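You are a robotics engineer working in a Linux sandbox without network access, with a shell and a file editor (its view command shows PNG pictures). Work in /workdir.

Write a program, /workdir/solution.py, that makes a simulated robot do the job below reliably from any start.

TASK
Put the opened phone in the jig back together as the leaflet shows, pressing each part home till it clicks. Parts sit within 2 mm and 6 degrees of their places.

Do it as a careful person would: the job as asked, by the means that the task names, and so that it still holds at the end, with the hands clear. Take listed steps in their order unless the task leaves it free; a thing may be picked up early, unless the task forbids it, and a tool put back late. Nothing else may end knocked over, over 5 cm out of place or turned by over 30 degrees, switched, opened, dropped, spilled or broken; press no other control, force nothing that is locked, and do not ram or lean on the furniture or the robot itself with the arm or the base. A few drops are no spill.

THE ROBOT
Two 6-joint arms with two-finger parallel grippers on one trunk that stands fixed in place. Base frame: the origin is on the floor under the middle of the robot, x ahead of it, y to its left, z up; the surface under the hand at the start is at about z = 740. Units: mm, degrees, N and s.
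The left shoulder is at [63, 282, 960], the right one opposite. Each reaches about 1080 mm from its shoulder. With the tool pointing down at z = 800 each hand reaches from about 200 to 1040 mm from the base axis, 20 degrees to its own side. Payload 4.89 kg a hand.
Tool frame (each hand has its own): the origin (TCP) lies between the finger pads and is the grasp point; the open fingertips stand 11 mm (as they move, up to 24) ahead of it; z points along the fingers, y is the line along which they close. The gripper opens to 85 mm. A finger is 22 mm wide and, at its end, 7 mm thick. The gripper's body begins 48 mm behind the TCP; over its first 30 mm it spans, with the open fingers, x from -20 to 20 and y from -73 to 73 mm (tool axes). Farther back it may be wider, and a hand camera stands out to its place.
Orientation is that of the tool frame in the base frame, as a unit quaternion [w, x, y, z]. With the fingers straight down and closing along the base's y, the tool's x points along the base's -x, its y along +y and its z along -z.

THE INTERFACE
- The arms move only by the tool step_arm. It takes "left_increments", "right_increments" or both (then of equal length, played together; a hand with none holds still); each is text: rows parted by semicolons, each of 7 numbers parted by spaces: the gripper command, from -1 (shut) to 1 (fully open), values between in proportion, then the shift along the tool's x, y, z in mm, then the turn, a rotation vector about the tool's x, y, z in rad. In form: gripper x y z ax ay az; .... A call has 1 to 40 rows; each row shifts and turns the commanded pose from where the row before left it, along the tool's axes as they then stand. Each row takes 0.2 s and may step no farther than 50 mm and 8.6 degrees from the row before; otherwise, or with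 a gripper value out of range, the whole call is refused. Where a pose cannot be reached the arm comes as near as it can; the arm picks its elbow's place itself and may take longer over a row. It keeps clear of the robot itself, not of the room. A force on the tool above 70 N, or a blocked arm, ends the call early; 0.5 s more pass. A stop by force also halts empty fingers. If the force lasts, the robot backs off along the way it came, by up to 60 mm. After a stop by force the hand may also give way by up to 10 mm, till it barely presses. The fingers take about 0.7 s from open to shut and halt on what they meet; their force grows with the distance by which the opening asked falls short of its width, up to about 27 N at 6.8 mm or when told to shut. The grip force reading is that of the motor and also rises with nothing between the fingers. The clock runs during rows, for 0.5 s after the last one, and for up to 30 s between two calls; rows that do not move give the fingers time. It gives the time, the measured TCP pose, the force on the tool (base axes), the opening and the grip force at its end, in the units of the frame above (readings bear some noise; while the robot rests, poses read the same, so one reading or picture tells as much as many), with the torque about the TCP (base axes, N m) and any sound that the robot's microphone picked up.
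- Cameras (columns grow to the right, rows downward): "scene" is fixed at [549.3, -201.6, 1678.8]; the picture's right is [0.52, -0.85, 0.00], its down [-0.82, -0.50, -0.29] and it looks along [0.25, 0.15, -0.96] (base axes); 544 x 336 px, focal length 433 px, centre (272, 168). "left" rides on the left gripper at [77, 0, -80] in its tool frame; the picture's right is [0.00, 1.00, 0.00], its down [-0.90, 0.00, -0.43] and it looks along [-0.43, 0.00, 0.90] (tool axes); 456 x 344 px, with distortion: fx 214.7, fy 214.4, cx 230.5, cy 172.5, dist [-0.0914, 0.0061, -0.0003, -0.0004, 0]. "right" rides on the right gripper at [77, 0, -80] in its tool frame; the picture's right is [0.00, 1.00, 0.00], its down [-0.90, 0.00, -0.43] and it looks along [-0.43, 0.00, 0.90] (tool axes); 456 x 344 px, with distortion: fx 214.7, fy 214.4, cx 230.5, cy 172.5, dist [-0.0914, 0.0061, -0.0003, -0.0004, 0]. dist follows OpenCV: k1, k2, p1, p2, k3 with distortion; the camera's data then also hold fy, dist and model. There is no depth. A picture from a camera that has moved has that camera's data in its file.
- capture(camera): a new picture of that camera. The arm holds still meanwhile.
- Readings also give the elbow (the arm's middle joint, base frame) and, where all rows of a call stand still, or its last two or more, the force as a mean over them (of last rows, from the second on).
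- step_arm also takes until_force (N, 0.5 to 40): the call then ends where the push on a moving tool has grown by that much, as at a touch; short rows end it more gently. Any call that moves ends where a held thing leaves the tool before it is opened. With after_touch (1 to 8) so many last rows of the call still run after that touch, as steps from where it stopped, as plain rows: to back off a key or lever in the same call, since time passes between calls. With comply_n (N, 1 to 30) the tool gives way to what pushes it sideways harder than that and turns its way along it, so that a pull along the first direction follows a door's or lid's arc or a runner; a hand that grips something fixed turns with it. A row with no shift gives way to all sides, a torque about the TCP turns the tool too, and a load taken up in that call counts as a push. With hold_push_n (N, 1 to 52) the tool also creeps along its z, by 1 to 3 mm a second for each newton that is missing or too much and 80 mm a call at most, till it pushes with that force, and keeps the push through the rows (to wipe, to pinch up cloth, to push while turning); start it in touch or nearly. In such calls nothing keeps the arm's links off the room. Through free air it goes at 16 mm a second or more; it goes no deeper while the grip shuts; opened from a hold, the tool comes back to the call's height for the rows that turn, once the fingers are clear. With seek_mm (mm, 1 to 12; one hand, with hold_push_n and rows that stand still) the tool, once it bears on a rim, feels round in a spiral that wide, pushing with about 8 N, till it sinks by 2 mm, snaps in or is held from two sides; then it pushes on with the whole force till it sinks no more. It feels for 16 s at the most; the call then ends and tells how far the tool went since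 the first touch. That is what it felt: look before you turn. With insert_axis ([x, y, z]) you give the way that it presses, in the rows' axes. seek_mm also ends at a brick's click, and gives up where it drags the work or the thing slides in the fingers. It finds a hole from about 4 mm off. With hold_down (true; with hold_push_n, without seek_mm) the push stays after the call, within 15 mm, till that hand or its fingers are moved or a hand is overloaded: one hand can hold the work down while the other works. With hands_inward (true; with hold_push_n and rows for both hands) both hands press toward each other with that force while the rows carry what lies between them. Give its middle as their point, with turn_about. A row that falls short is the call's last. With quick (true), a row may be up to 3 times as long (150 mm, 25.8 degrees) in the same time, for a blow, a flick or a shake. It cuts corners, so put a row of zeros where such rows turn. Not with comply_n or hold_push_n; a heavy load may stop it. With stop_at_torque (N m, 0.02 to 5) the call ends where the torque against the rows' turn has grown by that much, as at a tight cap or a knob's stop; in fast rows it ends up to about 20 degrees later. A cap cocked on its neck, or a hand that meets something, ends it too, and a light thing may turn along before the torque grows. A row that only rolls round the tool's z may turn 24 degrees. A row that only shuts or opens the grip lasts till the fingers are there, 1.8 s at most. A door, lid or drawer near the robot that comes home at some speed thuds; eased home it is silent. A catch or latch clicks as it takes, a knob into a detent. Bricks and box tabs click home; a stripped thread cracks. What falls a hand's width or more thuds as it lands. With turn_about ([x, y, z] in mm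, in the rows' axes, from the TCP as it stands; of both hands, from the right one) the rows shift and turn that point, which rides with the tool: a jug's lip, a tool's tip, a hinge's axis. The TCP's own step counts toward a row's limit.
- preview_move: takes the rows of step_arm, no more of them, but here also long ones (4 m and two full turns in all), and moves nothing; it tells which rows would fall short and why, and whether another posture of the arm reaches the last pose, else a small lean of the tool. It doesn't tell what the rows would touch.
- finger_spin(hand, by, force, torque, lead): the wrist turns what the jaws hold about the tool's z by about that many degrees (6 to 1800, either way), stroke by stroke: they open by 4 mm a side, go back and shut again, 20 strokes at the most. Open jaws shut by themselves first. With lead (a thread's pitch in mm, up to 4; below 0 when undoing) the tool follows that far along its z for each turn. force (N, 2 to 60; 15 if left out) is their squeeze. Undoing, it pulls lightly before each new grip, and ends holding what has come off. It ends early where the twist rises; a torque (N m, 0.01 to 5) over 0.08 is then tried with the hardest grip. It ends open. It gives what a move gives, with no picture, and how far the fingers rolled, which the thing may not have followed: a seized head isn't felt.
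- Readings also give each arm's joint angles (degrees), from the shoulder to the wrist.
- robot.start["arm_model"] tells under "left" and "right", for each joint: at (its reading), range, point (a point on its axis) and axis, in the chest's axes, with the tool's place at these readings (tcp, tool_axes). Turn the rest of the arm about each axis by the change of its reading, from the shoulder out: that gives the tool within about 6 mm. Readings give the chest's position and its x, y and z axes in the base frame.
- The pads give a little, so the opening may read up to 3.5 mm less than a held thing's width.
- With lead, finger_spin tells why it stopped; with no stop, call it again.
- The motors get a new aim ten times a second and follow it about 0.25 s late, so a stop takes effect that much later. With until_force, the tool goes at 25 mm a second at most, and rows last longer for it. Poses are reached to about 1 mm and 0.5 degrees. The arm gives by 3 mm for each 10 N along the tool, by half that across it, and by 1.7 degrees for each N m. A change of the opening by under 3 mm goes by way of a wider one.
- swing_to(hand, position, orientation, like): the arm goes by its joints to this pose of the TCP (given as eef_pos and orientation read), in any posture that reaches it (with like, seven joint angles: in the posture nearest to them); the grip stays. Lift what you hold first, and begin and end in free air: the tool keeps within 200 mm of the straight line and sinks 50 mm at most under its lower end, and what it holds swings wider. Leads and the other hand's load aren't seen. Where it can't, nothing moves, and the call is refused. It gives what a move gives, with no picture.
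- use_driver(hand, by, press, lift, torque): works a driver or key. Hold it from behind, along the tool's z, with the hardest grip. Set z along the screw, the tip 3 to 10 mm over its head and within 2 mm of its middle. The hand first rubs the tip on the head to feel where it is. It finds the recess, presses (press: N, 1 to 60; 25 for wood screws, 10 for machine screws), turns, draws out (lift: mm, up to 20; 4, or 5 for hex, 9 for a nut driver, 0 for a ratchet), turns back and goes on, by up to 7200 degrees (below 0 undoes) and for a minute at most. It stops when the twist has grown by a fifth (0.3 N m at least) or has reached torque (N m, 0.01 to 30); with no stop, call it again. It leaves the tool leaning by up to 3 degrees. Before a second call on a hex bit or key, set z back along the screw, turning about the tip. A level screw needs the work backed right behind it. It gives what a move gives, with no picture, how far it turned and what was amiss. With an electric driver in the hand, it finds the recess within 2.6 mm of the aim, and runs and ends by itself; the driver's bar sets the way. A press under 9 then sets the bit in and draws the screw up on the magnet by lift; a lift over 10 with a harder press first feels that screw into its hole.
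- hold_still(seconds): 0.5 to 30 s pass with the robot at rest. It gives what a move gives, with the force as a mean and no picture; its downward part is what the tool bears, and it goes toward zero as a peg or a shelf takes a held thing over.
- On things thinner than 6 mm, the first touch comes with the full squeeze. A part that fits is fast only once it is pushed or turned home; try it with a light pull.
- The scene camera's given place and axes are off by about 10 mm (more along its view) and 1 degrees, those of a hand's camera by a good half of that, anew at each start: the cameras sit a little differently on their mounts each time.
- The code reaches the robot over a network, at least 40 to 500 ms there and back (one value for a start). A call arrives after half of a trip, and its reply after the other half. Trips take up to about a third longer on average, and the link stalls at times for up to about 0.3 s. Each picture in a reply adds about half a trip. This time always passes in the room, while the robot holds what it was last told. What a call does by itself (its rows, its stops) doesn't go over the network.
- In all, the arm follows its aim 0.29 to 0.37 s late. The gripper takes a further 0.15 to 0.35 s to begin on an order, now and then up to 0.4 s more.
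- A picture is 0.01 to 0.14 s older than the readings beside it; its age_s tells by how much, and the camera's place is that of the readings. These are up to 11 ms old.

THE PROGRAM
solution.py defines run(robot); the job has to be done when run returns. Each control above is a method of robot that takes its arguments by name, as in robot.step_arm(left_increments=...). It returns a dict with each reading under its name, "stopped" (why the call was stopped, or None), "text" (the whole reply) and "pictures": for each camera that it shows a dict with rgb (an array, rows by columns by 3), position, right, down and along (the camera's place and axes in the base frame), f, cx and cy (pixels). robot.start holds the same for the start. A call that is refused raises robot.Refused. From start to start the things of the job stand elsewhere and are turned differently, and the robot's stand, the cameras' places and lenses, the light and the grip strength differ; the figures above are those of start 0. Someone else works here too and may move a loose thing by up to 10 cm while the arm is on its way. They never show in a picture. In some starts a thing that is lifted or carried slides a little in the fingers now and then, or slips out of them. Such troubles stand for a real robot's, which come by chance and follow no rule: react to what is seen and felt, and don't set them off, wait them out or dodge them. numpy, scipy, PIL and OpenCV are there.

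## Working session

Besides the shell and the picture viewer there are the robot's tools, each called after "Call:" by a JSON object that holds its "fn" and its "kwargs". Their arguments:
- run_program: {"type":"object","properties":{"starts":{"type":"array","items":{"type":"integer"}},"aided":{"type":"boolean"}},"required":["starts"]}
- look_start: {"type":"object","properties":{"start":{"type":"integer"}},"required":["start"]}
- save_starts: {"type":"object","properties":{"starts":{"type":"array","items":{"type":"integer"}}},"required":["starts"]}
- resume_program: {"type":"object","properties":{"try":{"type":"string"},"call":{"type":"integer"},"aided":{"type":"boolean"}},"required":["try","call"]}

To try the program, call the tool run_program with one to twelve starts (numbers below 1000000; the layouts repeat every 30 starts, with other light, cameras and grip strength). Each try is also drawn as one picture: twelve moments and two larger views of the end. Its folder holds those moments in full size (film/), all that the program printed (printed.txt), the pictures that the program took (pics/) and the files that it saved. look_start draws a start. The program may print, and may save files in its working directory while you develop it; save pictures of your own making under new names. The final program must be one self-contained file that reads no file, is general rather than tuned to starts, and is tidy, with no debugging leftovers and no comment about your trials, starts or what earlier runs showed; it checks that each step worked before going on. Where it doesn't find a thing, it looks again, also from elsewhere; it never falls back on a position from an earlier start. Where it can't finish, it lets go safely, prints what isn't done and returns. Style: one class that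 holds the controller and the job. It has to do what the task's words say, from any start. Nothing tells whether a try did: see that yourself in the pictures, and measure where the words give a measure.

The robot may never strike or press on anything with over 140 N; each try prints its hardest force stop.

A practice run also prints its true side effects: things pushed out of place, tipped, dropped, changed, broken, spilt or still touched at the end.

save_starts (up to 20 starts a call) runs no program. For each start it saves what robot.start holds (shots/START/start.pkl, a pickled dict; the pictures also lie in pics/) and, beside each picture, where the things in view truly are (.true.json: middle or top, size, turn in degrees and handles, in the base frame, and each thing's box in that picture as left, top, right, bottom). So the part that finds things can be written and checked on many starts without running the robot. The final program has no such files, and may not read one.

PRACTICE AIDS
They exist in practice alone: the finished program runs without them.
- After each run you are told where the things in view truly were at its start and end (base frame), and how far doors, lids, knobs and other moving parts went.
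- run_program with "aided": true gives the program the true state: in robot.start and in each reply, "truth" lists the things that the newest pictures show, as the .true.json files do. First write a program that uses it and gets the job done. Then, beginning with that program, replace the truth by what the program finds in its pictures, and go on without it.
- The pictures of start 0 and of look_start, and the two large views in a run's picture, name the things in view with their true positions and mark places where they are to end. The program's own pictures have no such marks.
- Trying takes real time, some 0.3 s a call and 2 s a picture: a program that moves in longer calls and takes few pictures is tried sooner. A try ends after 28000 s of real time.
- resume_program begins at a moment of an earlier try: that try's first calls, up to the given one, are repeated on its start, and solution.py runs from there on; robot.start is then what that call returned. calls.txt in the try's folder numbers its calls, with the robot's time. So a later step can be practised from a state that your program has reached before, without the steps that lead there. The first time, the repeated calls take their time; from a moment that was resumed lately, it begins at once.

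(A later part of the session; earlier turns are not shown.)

```bash
cd /workdir && cat dev/hooks.py dev/v.py dev/sum.py dev/xbase.py dev/build.sh; ls dev runs; nproc
```

```text
import pickle
np.set_printoptions(suppress=True, precision=2, linewidth=200)
TRUE = {'port board':'green port board','main board':'blue main board','small can':'small shield can','large can':'large shield can','camera cover':'grey camera cover','loudspeaker':'black loudspeaker','battery':'orange-tipped battery','back cover':'teal back cover'}
class Logged(PhoneAssembly):
    count=0; truth={}; tag='start'; nsound=0
    def picture(self):
        robot=self.robot; outer=self
        class Spy:
            def capture(s,**k):
                r=robot.capture(**k); outer.truth={t['name']:t for t in r.get('truth',[])}; return r
        self.robot=Spy(); v=super().picture(); self.robot=robot
        import inspect as I
        who=[f.function for f in I.stack()[1:4] if f.function not in('look','note')][0]
        self.count+=1; name='v%03d_%s_%s'%(self.count,who,self.tag.replace(' ','_'))
        d=dict(vars(v)); d['image']=v.image.astype(np.uint8); d.update(truth=self.truth,handset=self.handset,held=self.held and vars(self.held),seated=dict(self.seated),arm=self.hand,time=self.reply['time_s'])
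        pickle.dump(d,open(name+'.pkl','wb')); return v
    def assemble(self,part):
        self.tag=part.name; print('==',part.name,'t',self.reply['time_s'],'v',self.count); return super().assemble(part)
    def send(self,*a,**k):
        r=super().send(*a,**k)
        if len(self.sounds)>self.nsound: print('   HEARD',self.sounds[self.nsound:],'t',self.reply['time_s']); self.nsound=len(self.sounds)
        if r and ('until_force' not in k or 'left the tool' in self.reply['stopped']): print('   STOPPED',self.reply['stopped'])
        return r
    def rel(self,T,ref): q=inv(ref)@T; return np.r_[q[:3,3],yaw_of(q)]
    def true(self,name,ref):
        t=self.truth.get(TRUE.get(name,name))
        if not t: return 'true -'
        return 'true %s tilt %s z %s'%(self.rel(at(*t['centre'],t['yaw']),ref)[[0,1,3]],t['tilt'],np.array(t['foot_top_z'])-753)
    def tips(self,name):
        P={p.name:p for p in PARTS}[name]; s=self.seat(P); T=self.pose()
        low=carry(T,[(x,0,-fingertip(self.reading('opening'))) for x in(-11,11)])[:,2].min()-self.handset[2,3]
        return '%s low %.1f op %.1f/%.1f'%(self.rel(T@self.held.pose,s) if self.held else self.rel(T,s)[:2],low,self.reading('opening'),self.reading('grasp_force'))
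    def note(self,what,*a):
        P={p.name:p for p in PARTS}
        if what=='calibrated': print(what,self.hand,a[0][:3],np.degrees(a[0][3:6]),'sd %.2f'%a[1],a[2],a[3],'handset',self.rel(self.handset,at(742.67,-49.71,753,-45)),'t',self.reply['time_s'])
        elif what=='measured': print('  measured m%.2f q%.2f'%a[1:3],'sunk %.1f g%d'%a[4:6],self.rel(a[3],self.handset),self.true(a[0],a[3]))
        elif what=='inspected': print('  inspected m%.2f q%.2f'%a[1:3],self.rel(a[3],self.seat(P[a[0]]))[[0,1,3]],self.true(a[0],self.seat(P[a[0]])))
        elif what=='gripped':
            self.picture(); w=a[1]; print('  gripped',w.hand,w.width,'yaw %.0f lean %.0f'%(yaw_of(self.pose()),np.degrees(np.arccos(w.grip[2,2]))),a[2][:3],'op',self.reading('opening'),self.reading('grasp_force'),self.true(a[0],self.pose()@self.held.pose))
        elif what=='over':
            self.picture(); print('  over',self.tips(a[0]),self.true(a[0],self.pose()@self.held.pose))
        elif what in('touched','releasing','released','pressed'): print('  '+what,self.tips(a[0]))
        elif what=='lost':
            print('  LOST at',self.rel(self.pose(),self.handset),self.reading('opening'),self.reading('grasp_force')); self.picture(); print('     ',self.true(a[0],self.handset))
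        else: print('  '+what,*a)
    def survey(self,parts,places,*a):
        super().survey(parts,places,*a)
        if parts: print('  survey',len(parts),len(places),'t',self.reply['time_s'])
def run(robot):
    Logged(robot).run()
    print('\n'*3000+'end')
"""v.py run_dir x0,x1,y0,y1,scale,cols  n n n ...   (crop of logged views);  crop 'p:NAME,half,scale,cols' centres on the true part"""
import sys,glob,pickle
exec(open('/workdir/dev/off.py').read())
TRUE = {'port board':'green port board','main board':'blue main board','small can':'small shield can','large can':'large shield can','camera cover':'grey camera cover','loudspeaker':'black loudspeaker','battery':'orange-tipped battery','back cover':'teal back cover'}
def load(run,n):
    f=glob.glob('/workdir/runs/%s/v%03d_*.pkl'%(run,n))[0]
    v=Record(**pickle.load(open(f,'rb'))); v.image=v.image.astype(np.float32); v.file=f; return v
def truepose(v,name):
    t=v.truth.get(TRUE.get(name,name))
    return t and at(t['centre'][0],t['centre'][1],t['foot_top_z'][1],t['yaw'])
if __name__=='__main__':
    run=sys.argv[1]; spec=sys.argv[2]; ims=[]
    for n in sys.argv[3:]:
        if ':' in n: run,n=n.split(':')
        v=load(run,int(n))
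        if spec.startswith('p:'):
            name,h,sc,cols=spec[2:].split(','); h,sc,cols=int(h),int(sc),int(cols)
            u,w=project(v,truepose(v,name)[:3,3]); im=cv2.getRectSubPix(v.image,(2*h,2*h),(round(u)+.5,round(w)+.5))
        else:
            x0,x1,y0,y1,sc,cols=[int(a) for a in spec.split(',')]; im=v.image[y0:y1,x0:x1]
        im=cv2.resize(im,None,fx=sc,fy=sc,interpolation=cv2.INTER_CUBIC)[...,::-1]
        im=np.ascontiguousarray((255*(np.clip(im,0,255)/255.)**0.75).astype(np.uint8)); cv2.putText(im,run[-7:]+' '+v.file.split('/')[-1][:-4],(2,12),0,0.42,(0,255,255),1); ims.append(im)
    while len(ims)%cols: ims.append(ims[0]*0)
    cv2.imwrite('/workdir/tmp/a.png',np.vstack([np.hstack(ims[i:i+cols]) for i in range(0,len(ims),cols)]))
"""compact summary of logged runs"""
import sys,re,glob
for d in sorted(sum((glob.glob('/workdir/runs/%s*'%a) for a in sys.argv[1:]),[])):
    L=[l.rstrip() for l in open(d+'/printed.txt') if l.strip()]
    print('####',d.split('/')[-1]); blocks=re.split(r'\n(?===)','\n'.join(L)); print(blocks[0][:330])
    for b in blocks[1:]:
        nums=lambda l,k=0:[float(x) for x in re.findall(r'\[([^\]]*)\]',l)[k].split()]
        ls=b.split('\n'); get=lambda w:[l for l in ls if l.strip().startswith(w)]
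        odd=any(w in b for w in('LOST','STOPPED','pop','blocked','Not done','survey','Error','False','thud')) or len(get('measured'))!=1 or len(get('gripped'))!=1 or len(get('pressed'))>1
        try:
            name=ls[0][3:].split(' t ')[0]; m=get('measured')[0]; g=get('gripped')[0]; o=get('over')[0]; i=get('inspected')
            ov=nums(o,1); tilt=int(re.search(r'tilt (\d+)',o)[1]); fin=nums(i[-1],1); est=nums(i[-1],0)
            if name=='coin motor': ov[2]=fin[2]=0
            if max(map(abs,ov[:2]))>1.3 or abs(ov[2])>2.5: odd=True
            line='%-12s %s %s %s hand%s tilt%d %s| %s est %s true %s'%(name,' '.join(m.split()[1:6]),' '.join(g.split()[1:7]),re.search(r'op (.*?) true',g)[1],ov,tilt,'T ' if get('touched') else '',i[-1].split()[2],est,fin)
        except Exception as e: odd=True
        print(b if odd else line.replace(',',''))

P={p.name:p for p in PARTS}
class X(Logged):
    def begin(self):
        self.hand='left'; self.park(); self.hand='right'
        self.handset=at(742.67,-49.71,753,-45)
        self.look(self.handset,0,330,10); self.all=dict(self.truth)
        self.calibrate()
    def tp(self,name):
        t=self.truth.get(TRUE.get(name,name)) or self.all[TRUE.get(name,name)]
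        return at(t['centre'][0],t['centre'][1],753+P[name].rest,t['yaw'])
    def st(self,ref):
        return '%s f%s op %.1f/%.1f'%(difference(ref,self.pose())[:3],np.array(self.reading('ft_force')),self.reading('opening'),self.reading('grasp_force'))
cat /workdir/src/[a-d]_*.py "$@" > /workdir/solution.py
dev:
avg.py
ba.py
build.sh
chk.py
crop.py
d_job_v1.py
e1.py
e10.py
e2.py
e3.py
e4.py
e5.py
e6.py
e7.py
e8.py
e9.py
hooks.py
lay.py
lib.py
models.py
off.py
parts0.py
phys.py
show.py
sum.py
t1.py
t2.py
t3.py
t4.py
t5.py
t6.py
v.py
vis.py
x1.py
x2.py
x3.py
x4.py
xbase.py

runs:
003_start4
004_start0
005_start0
006_start0
007_start0
008_start0
009_start0
010_start0
011_start0
012_start0
013_start0
014_start0
014_start5
014_start8
015_start5
016_start5
017_start5
018_start5
019_start5
020_start1
020_start17
020_start2
020_start3
020_start4
2
```

```bash
cd /workdir && python3 dev/sum.py 020 | cut -c1-220; cat dev/off.py; cat dev/x4.py
```

```text
#### 020_start1
calibrated right [-2.28 -2.51  6.48] [ 0.44 -0.38  0.27] sd 0.26 7 [0.91 0.53 0.15] handset [-0.38  0.05  0.23 -0.32] t 32.8
  survey 13 5 t 58.8
small camera m0.63 q0.89 sunk 1.3 g4 right 8 yaw -28 lean 0 7.8 11.5 hand[-0.2 0.48 0.39] tilt1 | q0.82 est [-0.38 -0.17 0.26] true [-0.59 0.12 0.32]
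earpiece     m0.69 q0.93 sunk -0.0 g0 right 14 yaw -27 lean 0 13.9 11.6 hand[-0.18 0.31 0.28] tilt5 | q1.00 est [-0.17 -0.1 -1.61] true [-0.1 0.35 -1.68]
port board   m0.72 q0.89 sunk 0.0 g0 right 14 yaw 45 lean 0 14.2 8.6 hand[-0.46 -0.73 0.44] tilt20 | q0.85 est [0.36 0.1 -1.73] true [0.44 0.02 -1.68]
== coin motor t 215.2 v 31
  measured m0.75 q0.98 sunk -0.0 g0 [170.23  71.98   2.76   0.  ] true [-0.11 -0.33  1.32] tilt 0 z [0. 3.]
  gripped right 10 yaw 19 lean 0 [-0.4   0.71  0.26] op 10.0 9.3 true [-0.14  0.02 27.55] tilt 7 z [0. 5.]
  over [-0.83  1.    8.06  0.24] low 7.1 op 10.0/9.2 true [-0.32 -0.49 28.08] tilt 7 z [ 9. 13.]
  releasing [-0.51  0.36  5.06  0.24] low 4.1 op 10.0/9.5
  released [-0.46  0.15  5.26  0.24] low 4.3 op 15.6/0.6
  inspected m0.65 q0.92 [-2.83 -0.16 -0.  ] true [-3.26 -0.21 32.32] tilt 5 z [1. 5.]
  blocked coin motor [ 0.81 -0.31  5.12]
  gripped right 10 yaw 26 lean 20 [1.59 1.13 4.34] op 7.8 3.3 true [ 1.37  0.74 56.36] tilt 20 z [-1.  7.]
  LOST at [56.42 22.08 35.77 70.89] 7.1 0.1
      true [55.15 20.8  35.32] tilt 5 z [1. 5.]
  measured m0.75 q1.00 sunk -2.6 g5 [54.93 20.91  5.18  0.01] true [ 0.35 -0.09 35.29] tilt 5 z [1. 5.]
  blocked coin motor [-0.54 -1.11  3.24]
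  gripped right 10 yaw 25 lean 20 [1.04 2.78 1.48] op 7.7 3.1 true [ 1.38  0.81 59.61] tilt 29 z [-1.  8.]
  LOST at [56.21 22.29 35.17 70.67] 6.3 0.0
      true [54.44 21.5  40.32] tilt 21 z [-1.  7.]
  measured m0.68 q0.87 sunk -1.2 g5 [54.78 22.12  3.97 -0.06] true [-0.23 -0.65 40.2 ] tilt 21 z [-1.  7.]
  blocked coin motor [-0.84  0.29  4.15]
  gripped right 10 yaw 25 lean 20 [0.32 1.47 3.45] op 8.4 3.3 true [ 1.63 -0.69 59.56] tilt 21 z [-1.  7.]
  LOST at [55.64 23.13 35.67 70.63] 7.0 0.1
      true [55.15 22.21 40.32] tilt 19 z [-1.  7.]
  measured m0.69 q0.93 sunk 0.0 g5 [55.28 22.33  3.57 -0.07] true [-0.06 -0.14 40.21] tilt 19 z [-1.  7.]
  blocked coin motor [-0.29  0.03  4.45]
  gripped right 10 yaw 25 lean 20 [0.78 2.51 3.6 ] op 7.7 2.8 true [ 2.59 -0.18 59.61] tilt 19 z [-1.  7.]
  LOST at [55.63 23.42 35.47 70.79] 6.9 0.0
      true [57.98 20.81 37.32] tilt 0 z [1. 4.]
  measured m0.73 q1.00 sunk -1.2 g5 [57.95 21.52  4.06 -0.01] true [ 0.06 -0.73 37.32] tilt 0 z [1. 4.]
   HEARD ['snap'] t 394.6
  pressed [ 0.28 -1.89] low 2.6 op 0.1/19.9
  inspected m0.67 q0.92 [ 0.3  0.7 -0. ] true [ 0.27  0.52 37.32] tilt 0 z [0. 3.]
  done coin motor True
main board   m0.66 q0.95 sunk 0.0 g4 right 56 yaw 63 lean 0 56.1 10.8 hand[-0.41 -0.11 0.18] tilt1 | q0.83 est [-0.07 -0.06 0.25] true [0.57 -0.05 0.32]
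small can    m0.67 q1.00 sunk -1.2 g4 right 13 yaw 62 lean 0 12.8 15.4 hand[0.23 -0.42 0.08] tilt1 | q1.00 est [0.02 -0.02 -0.23] true [0.56 -0.22 0.07]
large can    m0.69 q1.00 sunk 0.0 g4 right 22 yaw 62 lean 0 21.8 13.8 hand[-0.45 -0.58 0.33] tilt0 | q1.00 est [-0.47 0.38 -0.13] true [-0.47 -0.35 0.07]
large camera m0.66 q0.91 sunk -1.3 g0 right 11 yaw -28 lean 0 10.8 14.6 hand[0.13 0.08 0.28] tilt2 | q0.92 est [-0.59 -0.48 0.1] true [-0.27 -0.74 0.07]
sim card     m0.82 q0.90 sunk 0.4 g2 right 22 yaw 45 lean 6 22.3 11.0 hand[0.02 0.67 0.14] tilt2 | q0.66 est [-0.46 0.32 -2.07] true [-0.12 0.54 -1.93]
camera cover m0.61 q0.71 sunk 0.0 g0 right 30 yaw 63 lean 0 29.6 11.5 hand[0.38 0.26 0.44] tilt3 | q0.98 est [0.06 -0.14 1.13] true [0.2 -0.31 1.32]
loudspeaker  m0.78 q0.97 sunk 0.0 g0 right 18 yaw 45 lean 0 17.7 10.8 hand[-0.19 0.45 0.23] tilt5 | q0.96 est [0.45 0.22 0.3] true [0.8 -0.4 0.32]
battery      m0.76 q1.00 sunk 0.0 g4 right 44 yaw -45 lean 0 43.9 11.1 hand[-0.03 0.38 0.18] tilt0 | q1.00 est [0.09 0.48 -0.0] true [0.16 0.02 0.32]
back cover   m0.65 q0.79 sunk 0.0 g2 right 68 yaw -44 lean 0 68.0 10.9 hand[0.19 -0.1 -0.46] tilt1 | q0.81 est [-0.38 0.41 -0.1] true [0.11 0.69 0.32]
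#### 020_start17
calibrated right [-0.67 -1.36  5.25] [0.02 0.13 0.59] sd 0.22 7 [1.04 0.3  0.15] handset [-0.23 -0.04  0.15 -0.48] t 30.5
  survey 13 5 t 55.5
small camera m0.61 q0.83 sunk 0.9 g4 right 8 yaw 118 lean 0 7.9 13.5 hand[-0.5 0.38 -0.46] tilt2 | q0.87 est [-0.94 -0.34 -0.66] true [-0.09 -0.66 0.48]
earpiece     m0.71 q0.88 sunk -1.1 g0 right 14 yaw 118 lean 0 14.0 14.5 hand[-0.1 -0.4 -0.46] tilt2 | q1.00 est [-0.74 -0.83 0.39] true [-0.24 -1.15 0.48]
port board   m0.70 q0.86 sunk 0.0 g0 right 14 yaw 53 lean 0 14.1 13.6 hand[0.22 0.07 0.59] tilt4 T | q0.82 est [1.05 0.58 -0.18] true [1.0 0.98 1.48]
coin motor   m0.78 q1.00 sunk -0.5 g0 right 10 yaw 20 lean 0 10.0 17.8 hand[0.43 -0.17 0] tilt2 | q0.95 est [-0.57 0.95 -0.0] true [0.05 0.76 0]
main board   m0.69 q0.94 sunk 0.0 g4 right 56 yaw 28 lean 0 55.9 13.2 hand[0.1 -0.18 0.39] tilt1 T | q0.79 est [-0.36 -0.21 -0.39] true [-0.29 -0.69 -0.52]
small can    m0.63 q0.98 sunk -1.0 g4 right 13 yaw 28 lean 0 13.0 13.7 hand[-0.13 0.35 0.06] tilt1 | q0.98 est [0.08 -0.19 0.19] true [0.24 0.15 -0.13]
large can    m0.66 q1.00 sunk 0.4 g4 right 22 yaw 27 lean 0 22.1 13.6 hand[0.55 -0.39 -0.2] tilt6 | q1.00 est [0.03 -0.22 -1.02] true [0.14 0.33 -1.13]
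large camera m0.67 q0.80 sunk 0.8 g4 left 11 yaw 118 lean 0 11.1 13.6 hand[1.08 0.31 -0.1] tilt4 | q0.86 est [-0.2 -0.23 -2.11] true [0.52 -0.32 -3.04]
sim card     m0.83 q0.96 sunk -1.0 g2 right 15 yaw -37 lean 0 15.1 14.2 hand[-0.5 0.32 -0.2] tilt1 | q0.67 est [-0.04 0.15 0.6] true [0.18 0.6 0.96]
camera cover m0.57 q0.59 sunk -0.0 g0 right 30 yaw 28 lean 0 29.5 11.8 hand[-0.51 0.13 -0.41] tilt0 | q0.98 est [-0.25 0.1 -0.2] true [-0.01 -0.34 -0.43]
loudspeaker  m0.76 q0.96 sunk -0.0 g0 right 18 yaw 53 lean 0 17.4 10.5 hand[-0.22 -0.0 -0.3] tilt1 | q0.93 est [0.18 0.56 -0.57] true [0.59 0.05 -0.43]
battery      m0.74 q0.96 sunk -0.0 g0 right 44 yaw -37 lean 0 43.9 12.3 hand[0.22 0.45 0.28] tilt0 T | q1.00 est [0.29 0.27 -0.14] true [0.69 -0.4 0.57]
== back cover t 700.4 v 92
  measured m0.53 q0.55 sunk -0.0 g2 [ 83.89 157.45   6.87   2.67] true [0.03 0.55 0.9 ] tilt 0 z [3. 8.]
  survey 1 1 t 719.5
  measured m0.53 q0.55 sunk 2.2 g2 [ 83.86 157.62   6.85   2.64] true [0.05 0.39 0.93] tilt 0 z [3. 8.]
  survey 1 5 t 738.1
  measured m0.53 q0.51 sunk 2.3 g2 [ 83.78 157.81   6.8    2.64] true [0.12 0.19 0.94] tilt 0 z [3. 8.]
  survey 1 9 t 773.3
  measured m0.52 q0.53 sunk 2.7 g2 [ 83.88 157.73   6.81   2.61] true [0.03 0.28 0.97] tilt 0 z [3. 8.]
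Not done: the back cover was not found
end
#### 020_start2
calibrated right [-4.57  1.24  5.46] [-0.23 -0.4  -0.21] sd 0.13 7 [0.75 0.56 0.23] handset [-0.01 -0.01  0.06 -0.21] t 33.5
  survey 13 5 t 59.9
small camera m0.65 q0.88 sunk 1.6 g0 right 8 yaw 113 lean 0 8.1 26.8 hand[-0.24 0.29 -0.61] tilt3 | q0.84 est [-0.74 0.47 -0.82] true [-0.93 0.29 1.21]
earpiece     m0.70 q0.96 sunk -0.7 g0 right 14 yaw 113 lean 0 14.1 11.8 hand[-0.45 -0.14 0.18] tilt5 | q1.00 est [-0.5 -0.17 -0.05] true [-1.17 -0.19 0.21]
port board   m0.72 q0.83 sunk 0.0 g0 right 14 yaw 47 lean 0 13.9 9.9 hand[-0.62 -0.16 0.33] tilt3 | q0.93 est [0.21 0.73 0.23] true [-0.66 0.67 0.21]
coin motor   m0.72 q0.99 sunk -0.2 g4 right 10 yaw 20 lean 10 10.0 8.8 hand[0.13 0.66 0] tilt2 | q1.00 est [-0.28 -0.25 0.0] true [-0.76 -0.25 0]
main board   m0.69 q0.88 sunk -2.1 g4 right 56 yaw 23 lean 0 55.9 9.7 hand[-0.35 0.04 0.28] tilt1 T | q0.79 est [-0.25 0.09 0.58] true [-0.51 -0.69 0.21]
small can    m0.67 q1.00 sunk 0.5 g4 right 13 yaw 23 lean 0 12.7 11.9 hand[0.27 -0.06 -0.39] tilt1 T | q1.00 est [-0.07 -0.11 -0.09] true [0.24 -0.01 0.64]
large can    m0.69 q0.98 sunk 0.0 g4 right 22 yaw 23 lean 0 22.1 11.5 hand[-0.34 -0.22 -0.39] tilt2 | q1.00 est [-0.18 -0.4 3.66] true [-0.54 -0.31 3.64]
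large camera m0.69 q0.95 sunk -1.3 g0 right 11 yaw 113 lean 0 11.1 12.1 hand[-0.77 0.17 -0.33] tilt1 | q0.98 est [-0.34 -0.03 -0.24] true [0.25 0.17 -0.36]
sim card     m0.80 q0.83 sunk 0.2 g4 right 22 yaw 48 lean 20 22.0 13.1 hand[0.09 -0.0 0.06] tilt2 | q0.67 est [-0.41 0.18 -0.19] true [-0.42 0.58 0.64]
camera cover m0.61 q0.69 sunk 2.5 g0 right 30 yaw 23 lean 0 29.4 10.4 hand[0.1 0.07 -0.18] tilt1 | q0.99 est [-0.44 -0.01 0.03] true [-0.17 -0.16 0.21]
loudspeaker  m0.77 q0.81 sunk 0.0 g0 right 18 yaw 48 lean 0 17.8 8.7 hand[-0.24 0.18 0.08] tilt5 T | q0.93 est [0.27 0.63 0.13] true [0.43 0.96 0.21]
battery      m0.74 q0.98 sunk -0.0 g4 right 44 yaw -42 lean 0 43.9 10.0 hand[0.22 -0.26 0.39] tilt0 T | q1.00 est [0.28 -0.3 -0.15] true [-0.23 0.03 0.21]
back cover   m0.64 q0.62 sunk -0.6 g2 right 68 yaw 128 lean 0 67.8 12.0 hand[-0.13 -0.08 -0.08] tilt0 | q0.82 est [-0.77 0.33 -0.25] true [-0.96 0.03 0.21]
#### 020_start3
calibrated right [1.12 3.67 1.12] [0.13 0.32 0.54] sd 0.19 7 [0.05 0.95 0.13] handset [-0.07 -0.23  0.08  0.05] t 37.1
  survey 13 5 t 66.2
small camera m0.69 q0.89 sunk 1.5 g0 right 8 yaw -36 lean 0 8.4 33.1 hand[-0.04 0.22 0.28] tilt5 | q0.94 est [-0.72 0.74 5.17] true [-0.79 0.79 8.95]
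earpiece     m0.68 q0.88 sunk 0.0 g0 right 14 yaw -37 lean 0 14.0 12.2 hand[-0.14 -0.09 -0.08] tilt1 | q1.00 est [-1.06 0.49 0.84] true [-1.12 0.32 0.95]
port board   m0.73 q0.86 sunk 0.0 g0 right 14 yaw 58 lean 0 13.9 10.0 hand[0.05 0.68 0.97] tilt0 T | q0.89 est [0.35 -0.29 1.27] true [0.07 -0.08 0.95]
coin motor   m0.76 q0.92 sunk -0.6 g0 right 10 yaw 21 lean 0 10.1 12.7 hand[-0.65 0.12 0] tilt1 T | q1.00 est [0.36 0.2 -0.0] true [0.1 0.42 0]
main board   m0.64 q0.87 sunk -2.4 g4 right 56 yaw 52 lean 0 56.1 9.6 hand[-0.27 -0.02 -0.08] tilt0 | q0.69 est [-0.18 0.55 0.4] true [-0.45 -0.44 -0.05]
small can    m0.65 q0.86 sunk -0.0 g4 right 13 yaw 52 lean 0 13.3 12.6 hand[0.12 0.11 -0.39] tilt5 | q1.00 est [0.26 -0.04 1.82] true [0.19 -0.16 0.54]
large can    m0.69 q0.89 sunk 0.0 g4 right 22 yaw 52 lean 0 22.1 12.6 hand[-0.1 -0.33 -0.54] tilt1 | q1.00 est [0.54 -0.3 0.34] true [0.19 0.21 0.54]
large camera m0.64 q0.91 sunk -0.0 g0 right 11 yaw -38 lean 0 11.1 11.0 hand[0.5 -0.03 -0.44] tilt2 | q0.92 est [0.49 -0.11 -0.18] true [0.24 0.02 -0.46]
sim card     m0.81 q0.93 sunk 0.0 g4 right 22 yaw 58 lean 6 22.2 12.6 hand[0.04 0.52 0.53] tilt2 | q0.73 est [0.04 0.19 -1.19] true [-0.46 0.4 -0.46]
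camera cover m0.60 q0.99 sunk 0.0 g2 right 30 yaw 52 lean 0 29.6 10.7 hand[-0.02 0.74 0.08] tilt2 | q0.95 est [-0.26 0.5 0.06] true [-0.12 0.31 -0.05]
loudspeaker  m0.77 q0.99 sunk -0.0 g0 right 18 yaw 58 lean 0 17.5 9.8 hand[-0.57 0.01 -0.03] tilt1 | q0.87 est [0.08 0.11 -0.38] true [-0.22 0.21 -1.05]
battery      m0.74 q1.00 sunk 0.0 g4 right 44 yaw -32 lean 0 43.8 10.8 hand[-0.18 -0.76 0.18] tilt0 | q0.99 est [-0.21 0.31 -0.05] true [-0.21 0.16 -0.05]
== back cover t 824.7 v 85
  measured m0.64 q0.53 sunk -3.8 g2 [-47.03 112.52   6.71   6.91] true [0.28 0.18 0.04] tilt 0 z [3. 8.]
  survey 1 1 t 835.2
  measured m0.64 q0.53 sunk 0.0 g2 [-46.93 112.34   6.84   7.18] true [ 0.22  0.37 -0.23] tilt 0 z [3. 8.]
  survey 1 5 t 864.2
  measured m0.65 q0.54 sunk 3.9 g2 [-46.72 112.29   6.31   7.04] true [ 0.01  0.45 -0.09] tilt 0 z [3. 8.]
  survey 1 9 t 925.4
  measured m0.63 q0.59 sunk -0.0 g2 [-46.82 112.26   6.84   7.12] true [ 0.11  0.47 -0.17] tilt 0 z [3. 8.]
  gripped right 68 yaw -38 lean 0 [ 0.15  0.25 -0.06] op 67.9 10.9 true [ 0.01  0.25 -0.19] tilt 0 z [3. 8.]
  over [ 0.33 -0.13  7.04 -0.34] low 9.7 op 67.9/11.1 true [-0.53 -0.32  0.28] tilt 0 z [10. 15.]
  releasing [ 0.11 -0.2   1.14  0.17] low 3.8 op 67.9/11.4
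  released [ 0.11 -0.2   1.14  0.17] low 5.1 op 72.2/0.0
  inspected m0.69 q0.81 [-0.02 -0.29  0.24] true [-0.2  -0.45 -0.05] tilt 0 z [4. 9.]
   HEARD ['snap'] t 993.1
  pressed [-1.47  1.54] low 7.2 op 0.0/33.7
  inspected m0.66 q0.79 [-0.26  0.16  0.1 ] true [-0.2  -0.45 -0.05] tilt 0 z [3. 8.]
  done back cover True
end
#### 020_start4
calibrated right [-5.59  0.67  8.27] [0.5  0.4  1.05] sd 0.19 7 [ 1.28 -0.19  0.16] handset [-0.15 -0.06  0.17 -1.03] t 31.7
  survey 13 5 t 58.2
small camera m0.61 q0.76 sunk 2.9 g0 right 8 yaw 120 lean 0 8.1 31.5 hand[-0.31 -0.02 -0.2] tilt11 | q0.88 est [-1.41 -0.22 1.82] true [-1.04 -0.53 5.03]
earpiece     m0.71 q0.94 sunk 0.7 g0 right 14 yaw 120 lean 0 14.0 11.6 hand[-0.33 0.46 -0.1] tilt2 | q1.00 est [-1.02 -1.01 -2.46] true [-1.03 -1.02 -1.97]
== port board t 182.1 v 25
  measured m0.72 q0.85 sunk -0.6 g0 [241.54  43.72   1.11  -8.45] true [0.08 0.33 1.48] tilt 0 z [0. 3.]
  gripped right 14 yaw 36 lean 0 [-0.09 -0.15 -0.31] op 13.9 11.5 true [-0.15  0.32 -0.64] tilt 8 z [0. 5.]
  over [-0.84  0.26 12.71 -0.03] low 9.3 op 13.9/10.8 true [-0.26 -0.87  0.06] tilt 7 z [12. 17.]
  touched [ 0.09 -0.76  8.01 -0.07] low 4.6 op 13.9/10.8
  releasing [-0.36  0.65  9.01 -0.07] low 5.6 op 13.9/11.2
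  released [-0.36  0.65  9.01 -0.07] low 5.7 op 19.0/0.0
  inspected m0.63 q0.85 [-0.76  0.91  3.72] true [0.3  0.83 5.03] tilt 1 z [1. 5.]
  pressed [-0.27  0.96] low 2.8 op 0.1/33.4
   HEARD ['snap'] t 251.9
  pressed [-0.39 -8.09] low 1.4 op 0.1/33.6
  inspected m0.64 q0.86 [-0.01  1.32  1.81] true [0.99 1.55 3.03] tilt 0 z [0. 4.]
  done port board True
coin motor   m0.71 q0.94 sunk -0.8 g4 right 10 yaw 20 lean 14 9.9 9.9 hand[0.54 0.0 0] tilt5 | q0.95 est [-1.0 1.15 0.0] true [-0.23 1.32 0]
main board   m0.67 q0.93 sunk 0.0 g4 right 56 yaw 30 lean 0 56.2 10.6 hand[0.18 0.68 0.05] tilt0 T | q0.82 est [-0.37 -0.61 -0.52] true [-0.36 -0.72 0.03]
small can    m0.66 q1.00 sunk 0.0 g4 right 13 yaw 29 lean 0 13.2 11.2 hand[0.39 -0.5 0.1] tilt2 | q1.00 est [0.14 -0.49 -1.34] true [1.11 -0.63 -0.45]
large can    m0.70 q1.00 sunk 0.5 g4 right 22 yaw 29 lean 0 22.1 11.4 hand[-0.13 -0.69 -0.43] tilt0 | q1.00 est [0.07 0.28 -0.99] true [-0.11 0.5 -0.45]
large camera m0.70 q0.81 sunk 0.4 g0 right 11 yaw 119 lean 0 11.2 13.2 hand[-1.19 0.13 -0.33] tilt2 | q0.90 est [0.13 -0.41 0.12] true [0.52 -0.45 1.55]
sim card     m0.79 q0.65 sunk 0.4 g4 right 22 yaw 36 lean 20 21.9 11.0 hand[0.21 0.33 0.22] tilt4 | q0.66 est [0.12 0.04 -1.05] true [1.06 0.01 0.55]
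camera cover m0.58 q0.64 sunk 1.2 g0 right 30 yaw 30 lean 0 29.5 9.7 hand[-0.06 0.13 -0.05] tilt2 | q0.99 est [-0.11 -0.92 0.9] true [-0.03 -0.84 2.03]
loudspeaker  m0.77 q0.80 sunk -0.5 g0 right 18 yaw 36 lean 0 17.5 8.3 hand[0.38 0.2 -0.16] tilt3 | q0.97 est [0.29 1.21 -0.34] true [1.26 1.14 0.03]
== battery t 695.4 v 79
  measured m0.73 q0.92 sunk -0.6 g0 [201.1  -34.83   5.22 171.68] true [ 0.5  -0.26  1.35] tilt 0 z [0. 5.]
  gripped right 44 yaw 126 lean 0 [-0.34 -0.4  -0.1 ] op 44.0 10.4 true [0.59 0.05 0.1 ] tilt 0 z [0. 5.]
   STOPPED stopped in row 19 (right hand): the held thing left the tool; the commanded pose is now the measured one
  LOST at [ 69.67 -14.71  37.53  48.09] 40.9 0.0
      true [ 93.52 -15.91  52.03] tilt 18 z [-13.  12.]
  measured m0.11 q0.20 sunk -20.8 g5 [199.81 -45.64  25.99 171.62] true [ 109.48  -13.92 -119.59] tilt 18 z [-13.  12.]
  survey 1 1 t 737.4
  measured m0.48 q0.77 sunk -0.0 g3 [ 95.25 -15.28   3.47  47.79] true [-1.7   0.17  4.51] tilt 18 z [-13.  12.]
  blocked battery [ 0.34 -0.21  4.94]
  gripped right 44 yaw 2 lean 20 [0.63 2.05 2.21] op 41.1 2.2 true [-1.63 -2.41  4.06] tilt 18 z [-13.  12.]
  LOST at [ 96.81 -13.8   31.33  47.54] 40.6 0.1
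      true [ 95.66 -16.58  54.03] tilt 17 z [-13.  12.]
  measured m0.48 q0.75 sunk 0.5 g3 [ 97.62 -16.82   3.21  49.6 ] true [-1.18  1.    4.64] tilt 17 z [-13.  12.]
  blocked battery [-0.09 -0.02  4.5 ]
  gripped right 44 yaw 4 lean 20 [ 1.9  -0.78 -1.48] op 40.3 0.2 true [-0.23 -2.7   6.36] tilt 15 z [-13.   9.]
  LOST at [ 99.36 -14.18  29.43  49.65] 40.3 0.1
      true [ 99.95 -19.33  56.03] tilt 15 z [-13.   9.]
  measured m0.48 q0.80 sunk 4.7 g3 [101.24 -18.88   0.3   52.08] true [-1.12  0.49  3.89] tilt 15 z [-13.   9.]
  blocked battery [ 0.33 -0.52  4.32]
  gripped right 44 yaw 6 lean 20 [0.9  0.46 0.81] op 41.2 0.8 true [-0.56 -2.88  5.8 ] tilt 13 z [-13.   7.]
  LOST at [103.28 -15.88  27.33  52.08] 41.2 0.2
      true [102.8  -20.7   58.03] tilt 13 z [-13.   7.]
  measured m0.53 q0.93 sunk 3.9 g1 [104.26 -20.69   0.11  54.97] true [-0.26  0.67  1.58] tilt 13 z [-13.   7.]
  blocked battery [ 0.31 -0.51  4.21]
  gripped right 44 yaw 9 lean 20 [1.22 1.94 0.89] op 41.5 1.0 true [ 0.2  -1.07  3.32] tilt 13 z [-13.   7.]
  LOST at [104.33 -18.97  27.43  54.87] 41.1 0.1
      true [104.94 -21.37  58.03] tilt 13 z [-13.   7.]
  measured m0.54 q0.91 sunk 4.1 g3 [106.16 -20.84   0.04  55.35] true [-1.07  0.32  2.56] tilt 13 z [-13.   7.]
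  blocked battery [0.07 0.   4.27]
  gripped right 44 yaw 10 lean 20 [1.7  1.2  0.47] op 41.6 1.7 true [-1.37 -1.77  2.43] tilt 12 z [-13.   7.]
  LOST at [107.91 -17.42  26.43  55.15] 41.1 0.0
      true [107.07 -22.03  57.03] tilt 12 z [-13.   6.]
  measured m0.53 q0.90 sunk 4.1 g3 [109.46 -22.03  -1.07  54.99] true [-1.46  1.58  2.21] tilt 12 z [-13.   6.]
  blocked battery [-0.24  0.15  5.18]
  gripped right 44 yaw 9 lean 20 [1.43 0.52 1.97] op 41.6 2.5 true [-1.88 -1.49  2.93] tilt 12 z [-13.   6.]
  LOST at [111.28 -19.98  26.63  55.17] 41.0 0.2
      true [109.23 -24.12  60.03] tilt 12 z [-13.   6.]
  measured m0.55 q0.93 sunk 3.1 g3 [111.47 -24.06   0.63  57.75] true [-1.31  1.36  2.36] tilt 12 z [-13.   6.]
Not done: the battery did not click home
end
import sys,pickle,glob,time
exec(''.join(open(f).read() for f in sorted(glob.glob('/workdir/src/[abc]_*.py'))))
np.set_printoptions(suppress=True,precision=2,linewidth=190)
MOUNT=frame((-77,0,80),np.array([[0,1,0],[0.9023,0,0.4311],[0.4311,0,-0.9023]]).T)
MOUNT[:3,:3]=Rotation.from_matrix(MOUNT[:3,:3]).as_matrix()
def oldview(f,cal=None,opening=85):
    d=pickle.load(open(f,'rb')); p=list(d['pictures'].values())[0]
    raw=frame(p['position']+[0.688,0.554,0.049],Rotation.from_matrix(np.c_[p['right'],p['down'],p['along']]).as_matrix())
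    return Record(image=p['rgb'].astype(np.float32),raw=raw,camera=raw if cal is None else raw@nudge(cal),hand=raw@inv(MOUNT),opening=opening,lens=[p['f'],p['fy'],p['cx'],p['cy'],*p['dist'][:4]],truth=d.get('truth'))
CAL0=pickle.load(open('/workdir/tmp/cal0.pkl','rb'))[0]
def show(T): return np.r_[T[:3,3],yaw_of(T)]
def audit(views,drawing,ground,pose):
    E=edges_of(drawing,ground); tr=[trace(v,E,pose,1.0) for v in views]
    for k in range(len(drawing)):
        A=[];b=[]
        for t in tr:
            m=t.found&(E.patch==k); n=E.normals[m]
            A.append(np.c_[np.maximum(n[:,0],0),np.maximum(-n[:,0],0),np.maximum(n[:,1],0),np.maximum(-n[:,1],0),t.rates[m,2]]); b.append(t.offset[m])
        A=np.vstack(A); b=np.concatenate(b)
        if len(b)<10: continue
        s=least_squares(lambda d:np.r_[A@d-b,0.3*d],np.zeros(5),loss='soft_l1',f_scale=0.15)
        print('  patch',k,'+x -x +y -y dz',s.x,'n',len(b),'of',sum((t.usable&(E.patch==k)).sum() for t in tr),'sd %.2f'%(1.48*np.median(abs(A@s.x-b))))
class Y(X):
    def note(self,what,*a):
        if what in('gripped','over','releasing','released','touched'): return
        super().note(what,*a)
def run(robot):
    j=Y(robot); j.begin()
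    part=P['battery']; pose=j.measure(part,j.upright(part,j.tp('battery')))
    way=j.plan(part,pose,False); target=way.lies@way.grip; w=way.width
    j.asked[j.hand]=w+7; j.travel(at(z=9)@target); j.move(target,2,until_force=3); j.settle(target)
    tiny=np.array([0.02,0,0,0,0,0])
    for d in (1.2,1.2,2,2.6,3.2,3.6,4.2,0.6):
      for step in (np.zeros(6),tiny):
        j.fingers(w+5); j.fingers(w-3); o=[j.reading('opening')]; t=[j.reply['time_s']]
        for k in range(3):
            j.send([step],[w+d]); o.append(j.reading('opening')); t.append(j.reply['time_s'])
        print(d,step[0],o,np.diff(t))
    print(j.reply['text'])
    j.fingers(w+7); j.park(); print('\n'*3000+'end')
```

View /workdir/start0/pics/000_scene.png

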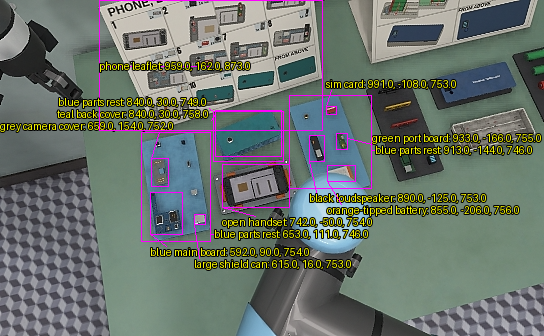

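```bash
cd /workdir && ls runs/020_start17 | tail -32; python3 dev/v.py 020_start17 "60,400,0,300,2,2" 93 94 020_start3:86 87
```

```text
v079_inspect_camera_cover.pkl
v080_inspect_camera_cover.pkl
v081_measure_loudspeaker.pkl
v082_measure_loudspeaker.pkl
v083_pick_loudspeaker.pkl
v084_put_loudspeaker.pkl
v085_inspect_loudspeaker.pkl
v086_inspect_loudspeaker.pkl
v087_measure_battery.pkl
v088_measure_battery.pkl
v089_pick_battery.pkl
v090_put_battery.pkl
v091_inspect_battery.pkl
v092_inspect_battery.pkl
v093_measure_back_cover.pkl
v094_measure_back_cover.pkl
v095_survey_back_cover.pkl
v096_measure_back_cover.pkl
v097_measure_back_cover.pkl
v098_survey_back_cover.pkl
v099_survey_back_cover.pkl
v100_survey_back_cover.pkl
v101_measure_back_cover.pkl
v102_measure_back_cover.pkl
v103_survey_back_cover.pkl
v104_survey_back_cover.pkl
v105_survey_back_cover.pkl
v106_survey_back_cover.pkl
v107_survey_back_cover.pkl
v108_survey_back_cover.pkl
v109_measure_back_cover.pkl
v110_measure_back_cover.pkl
```

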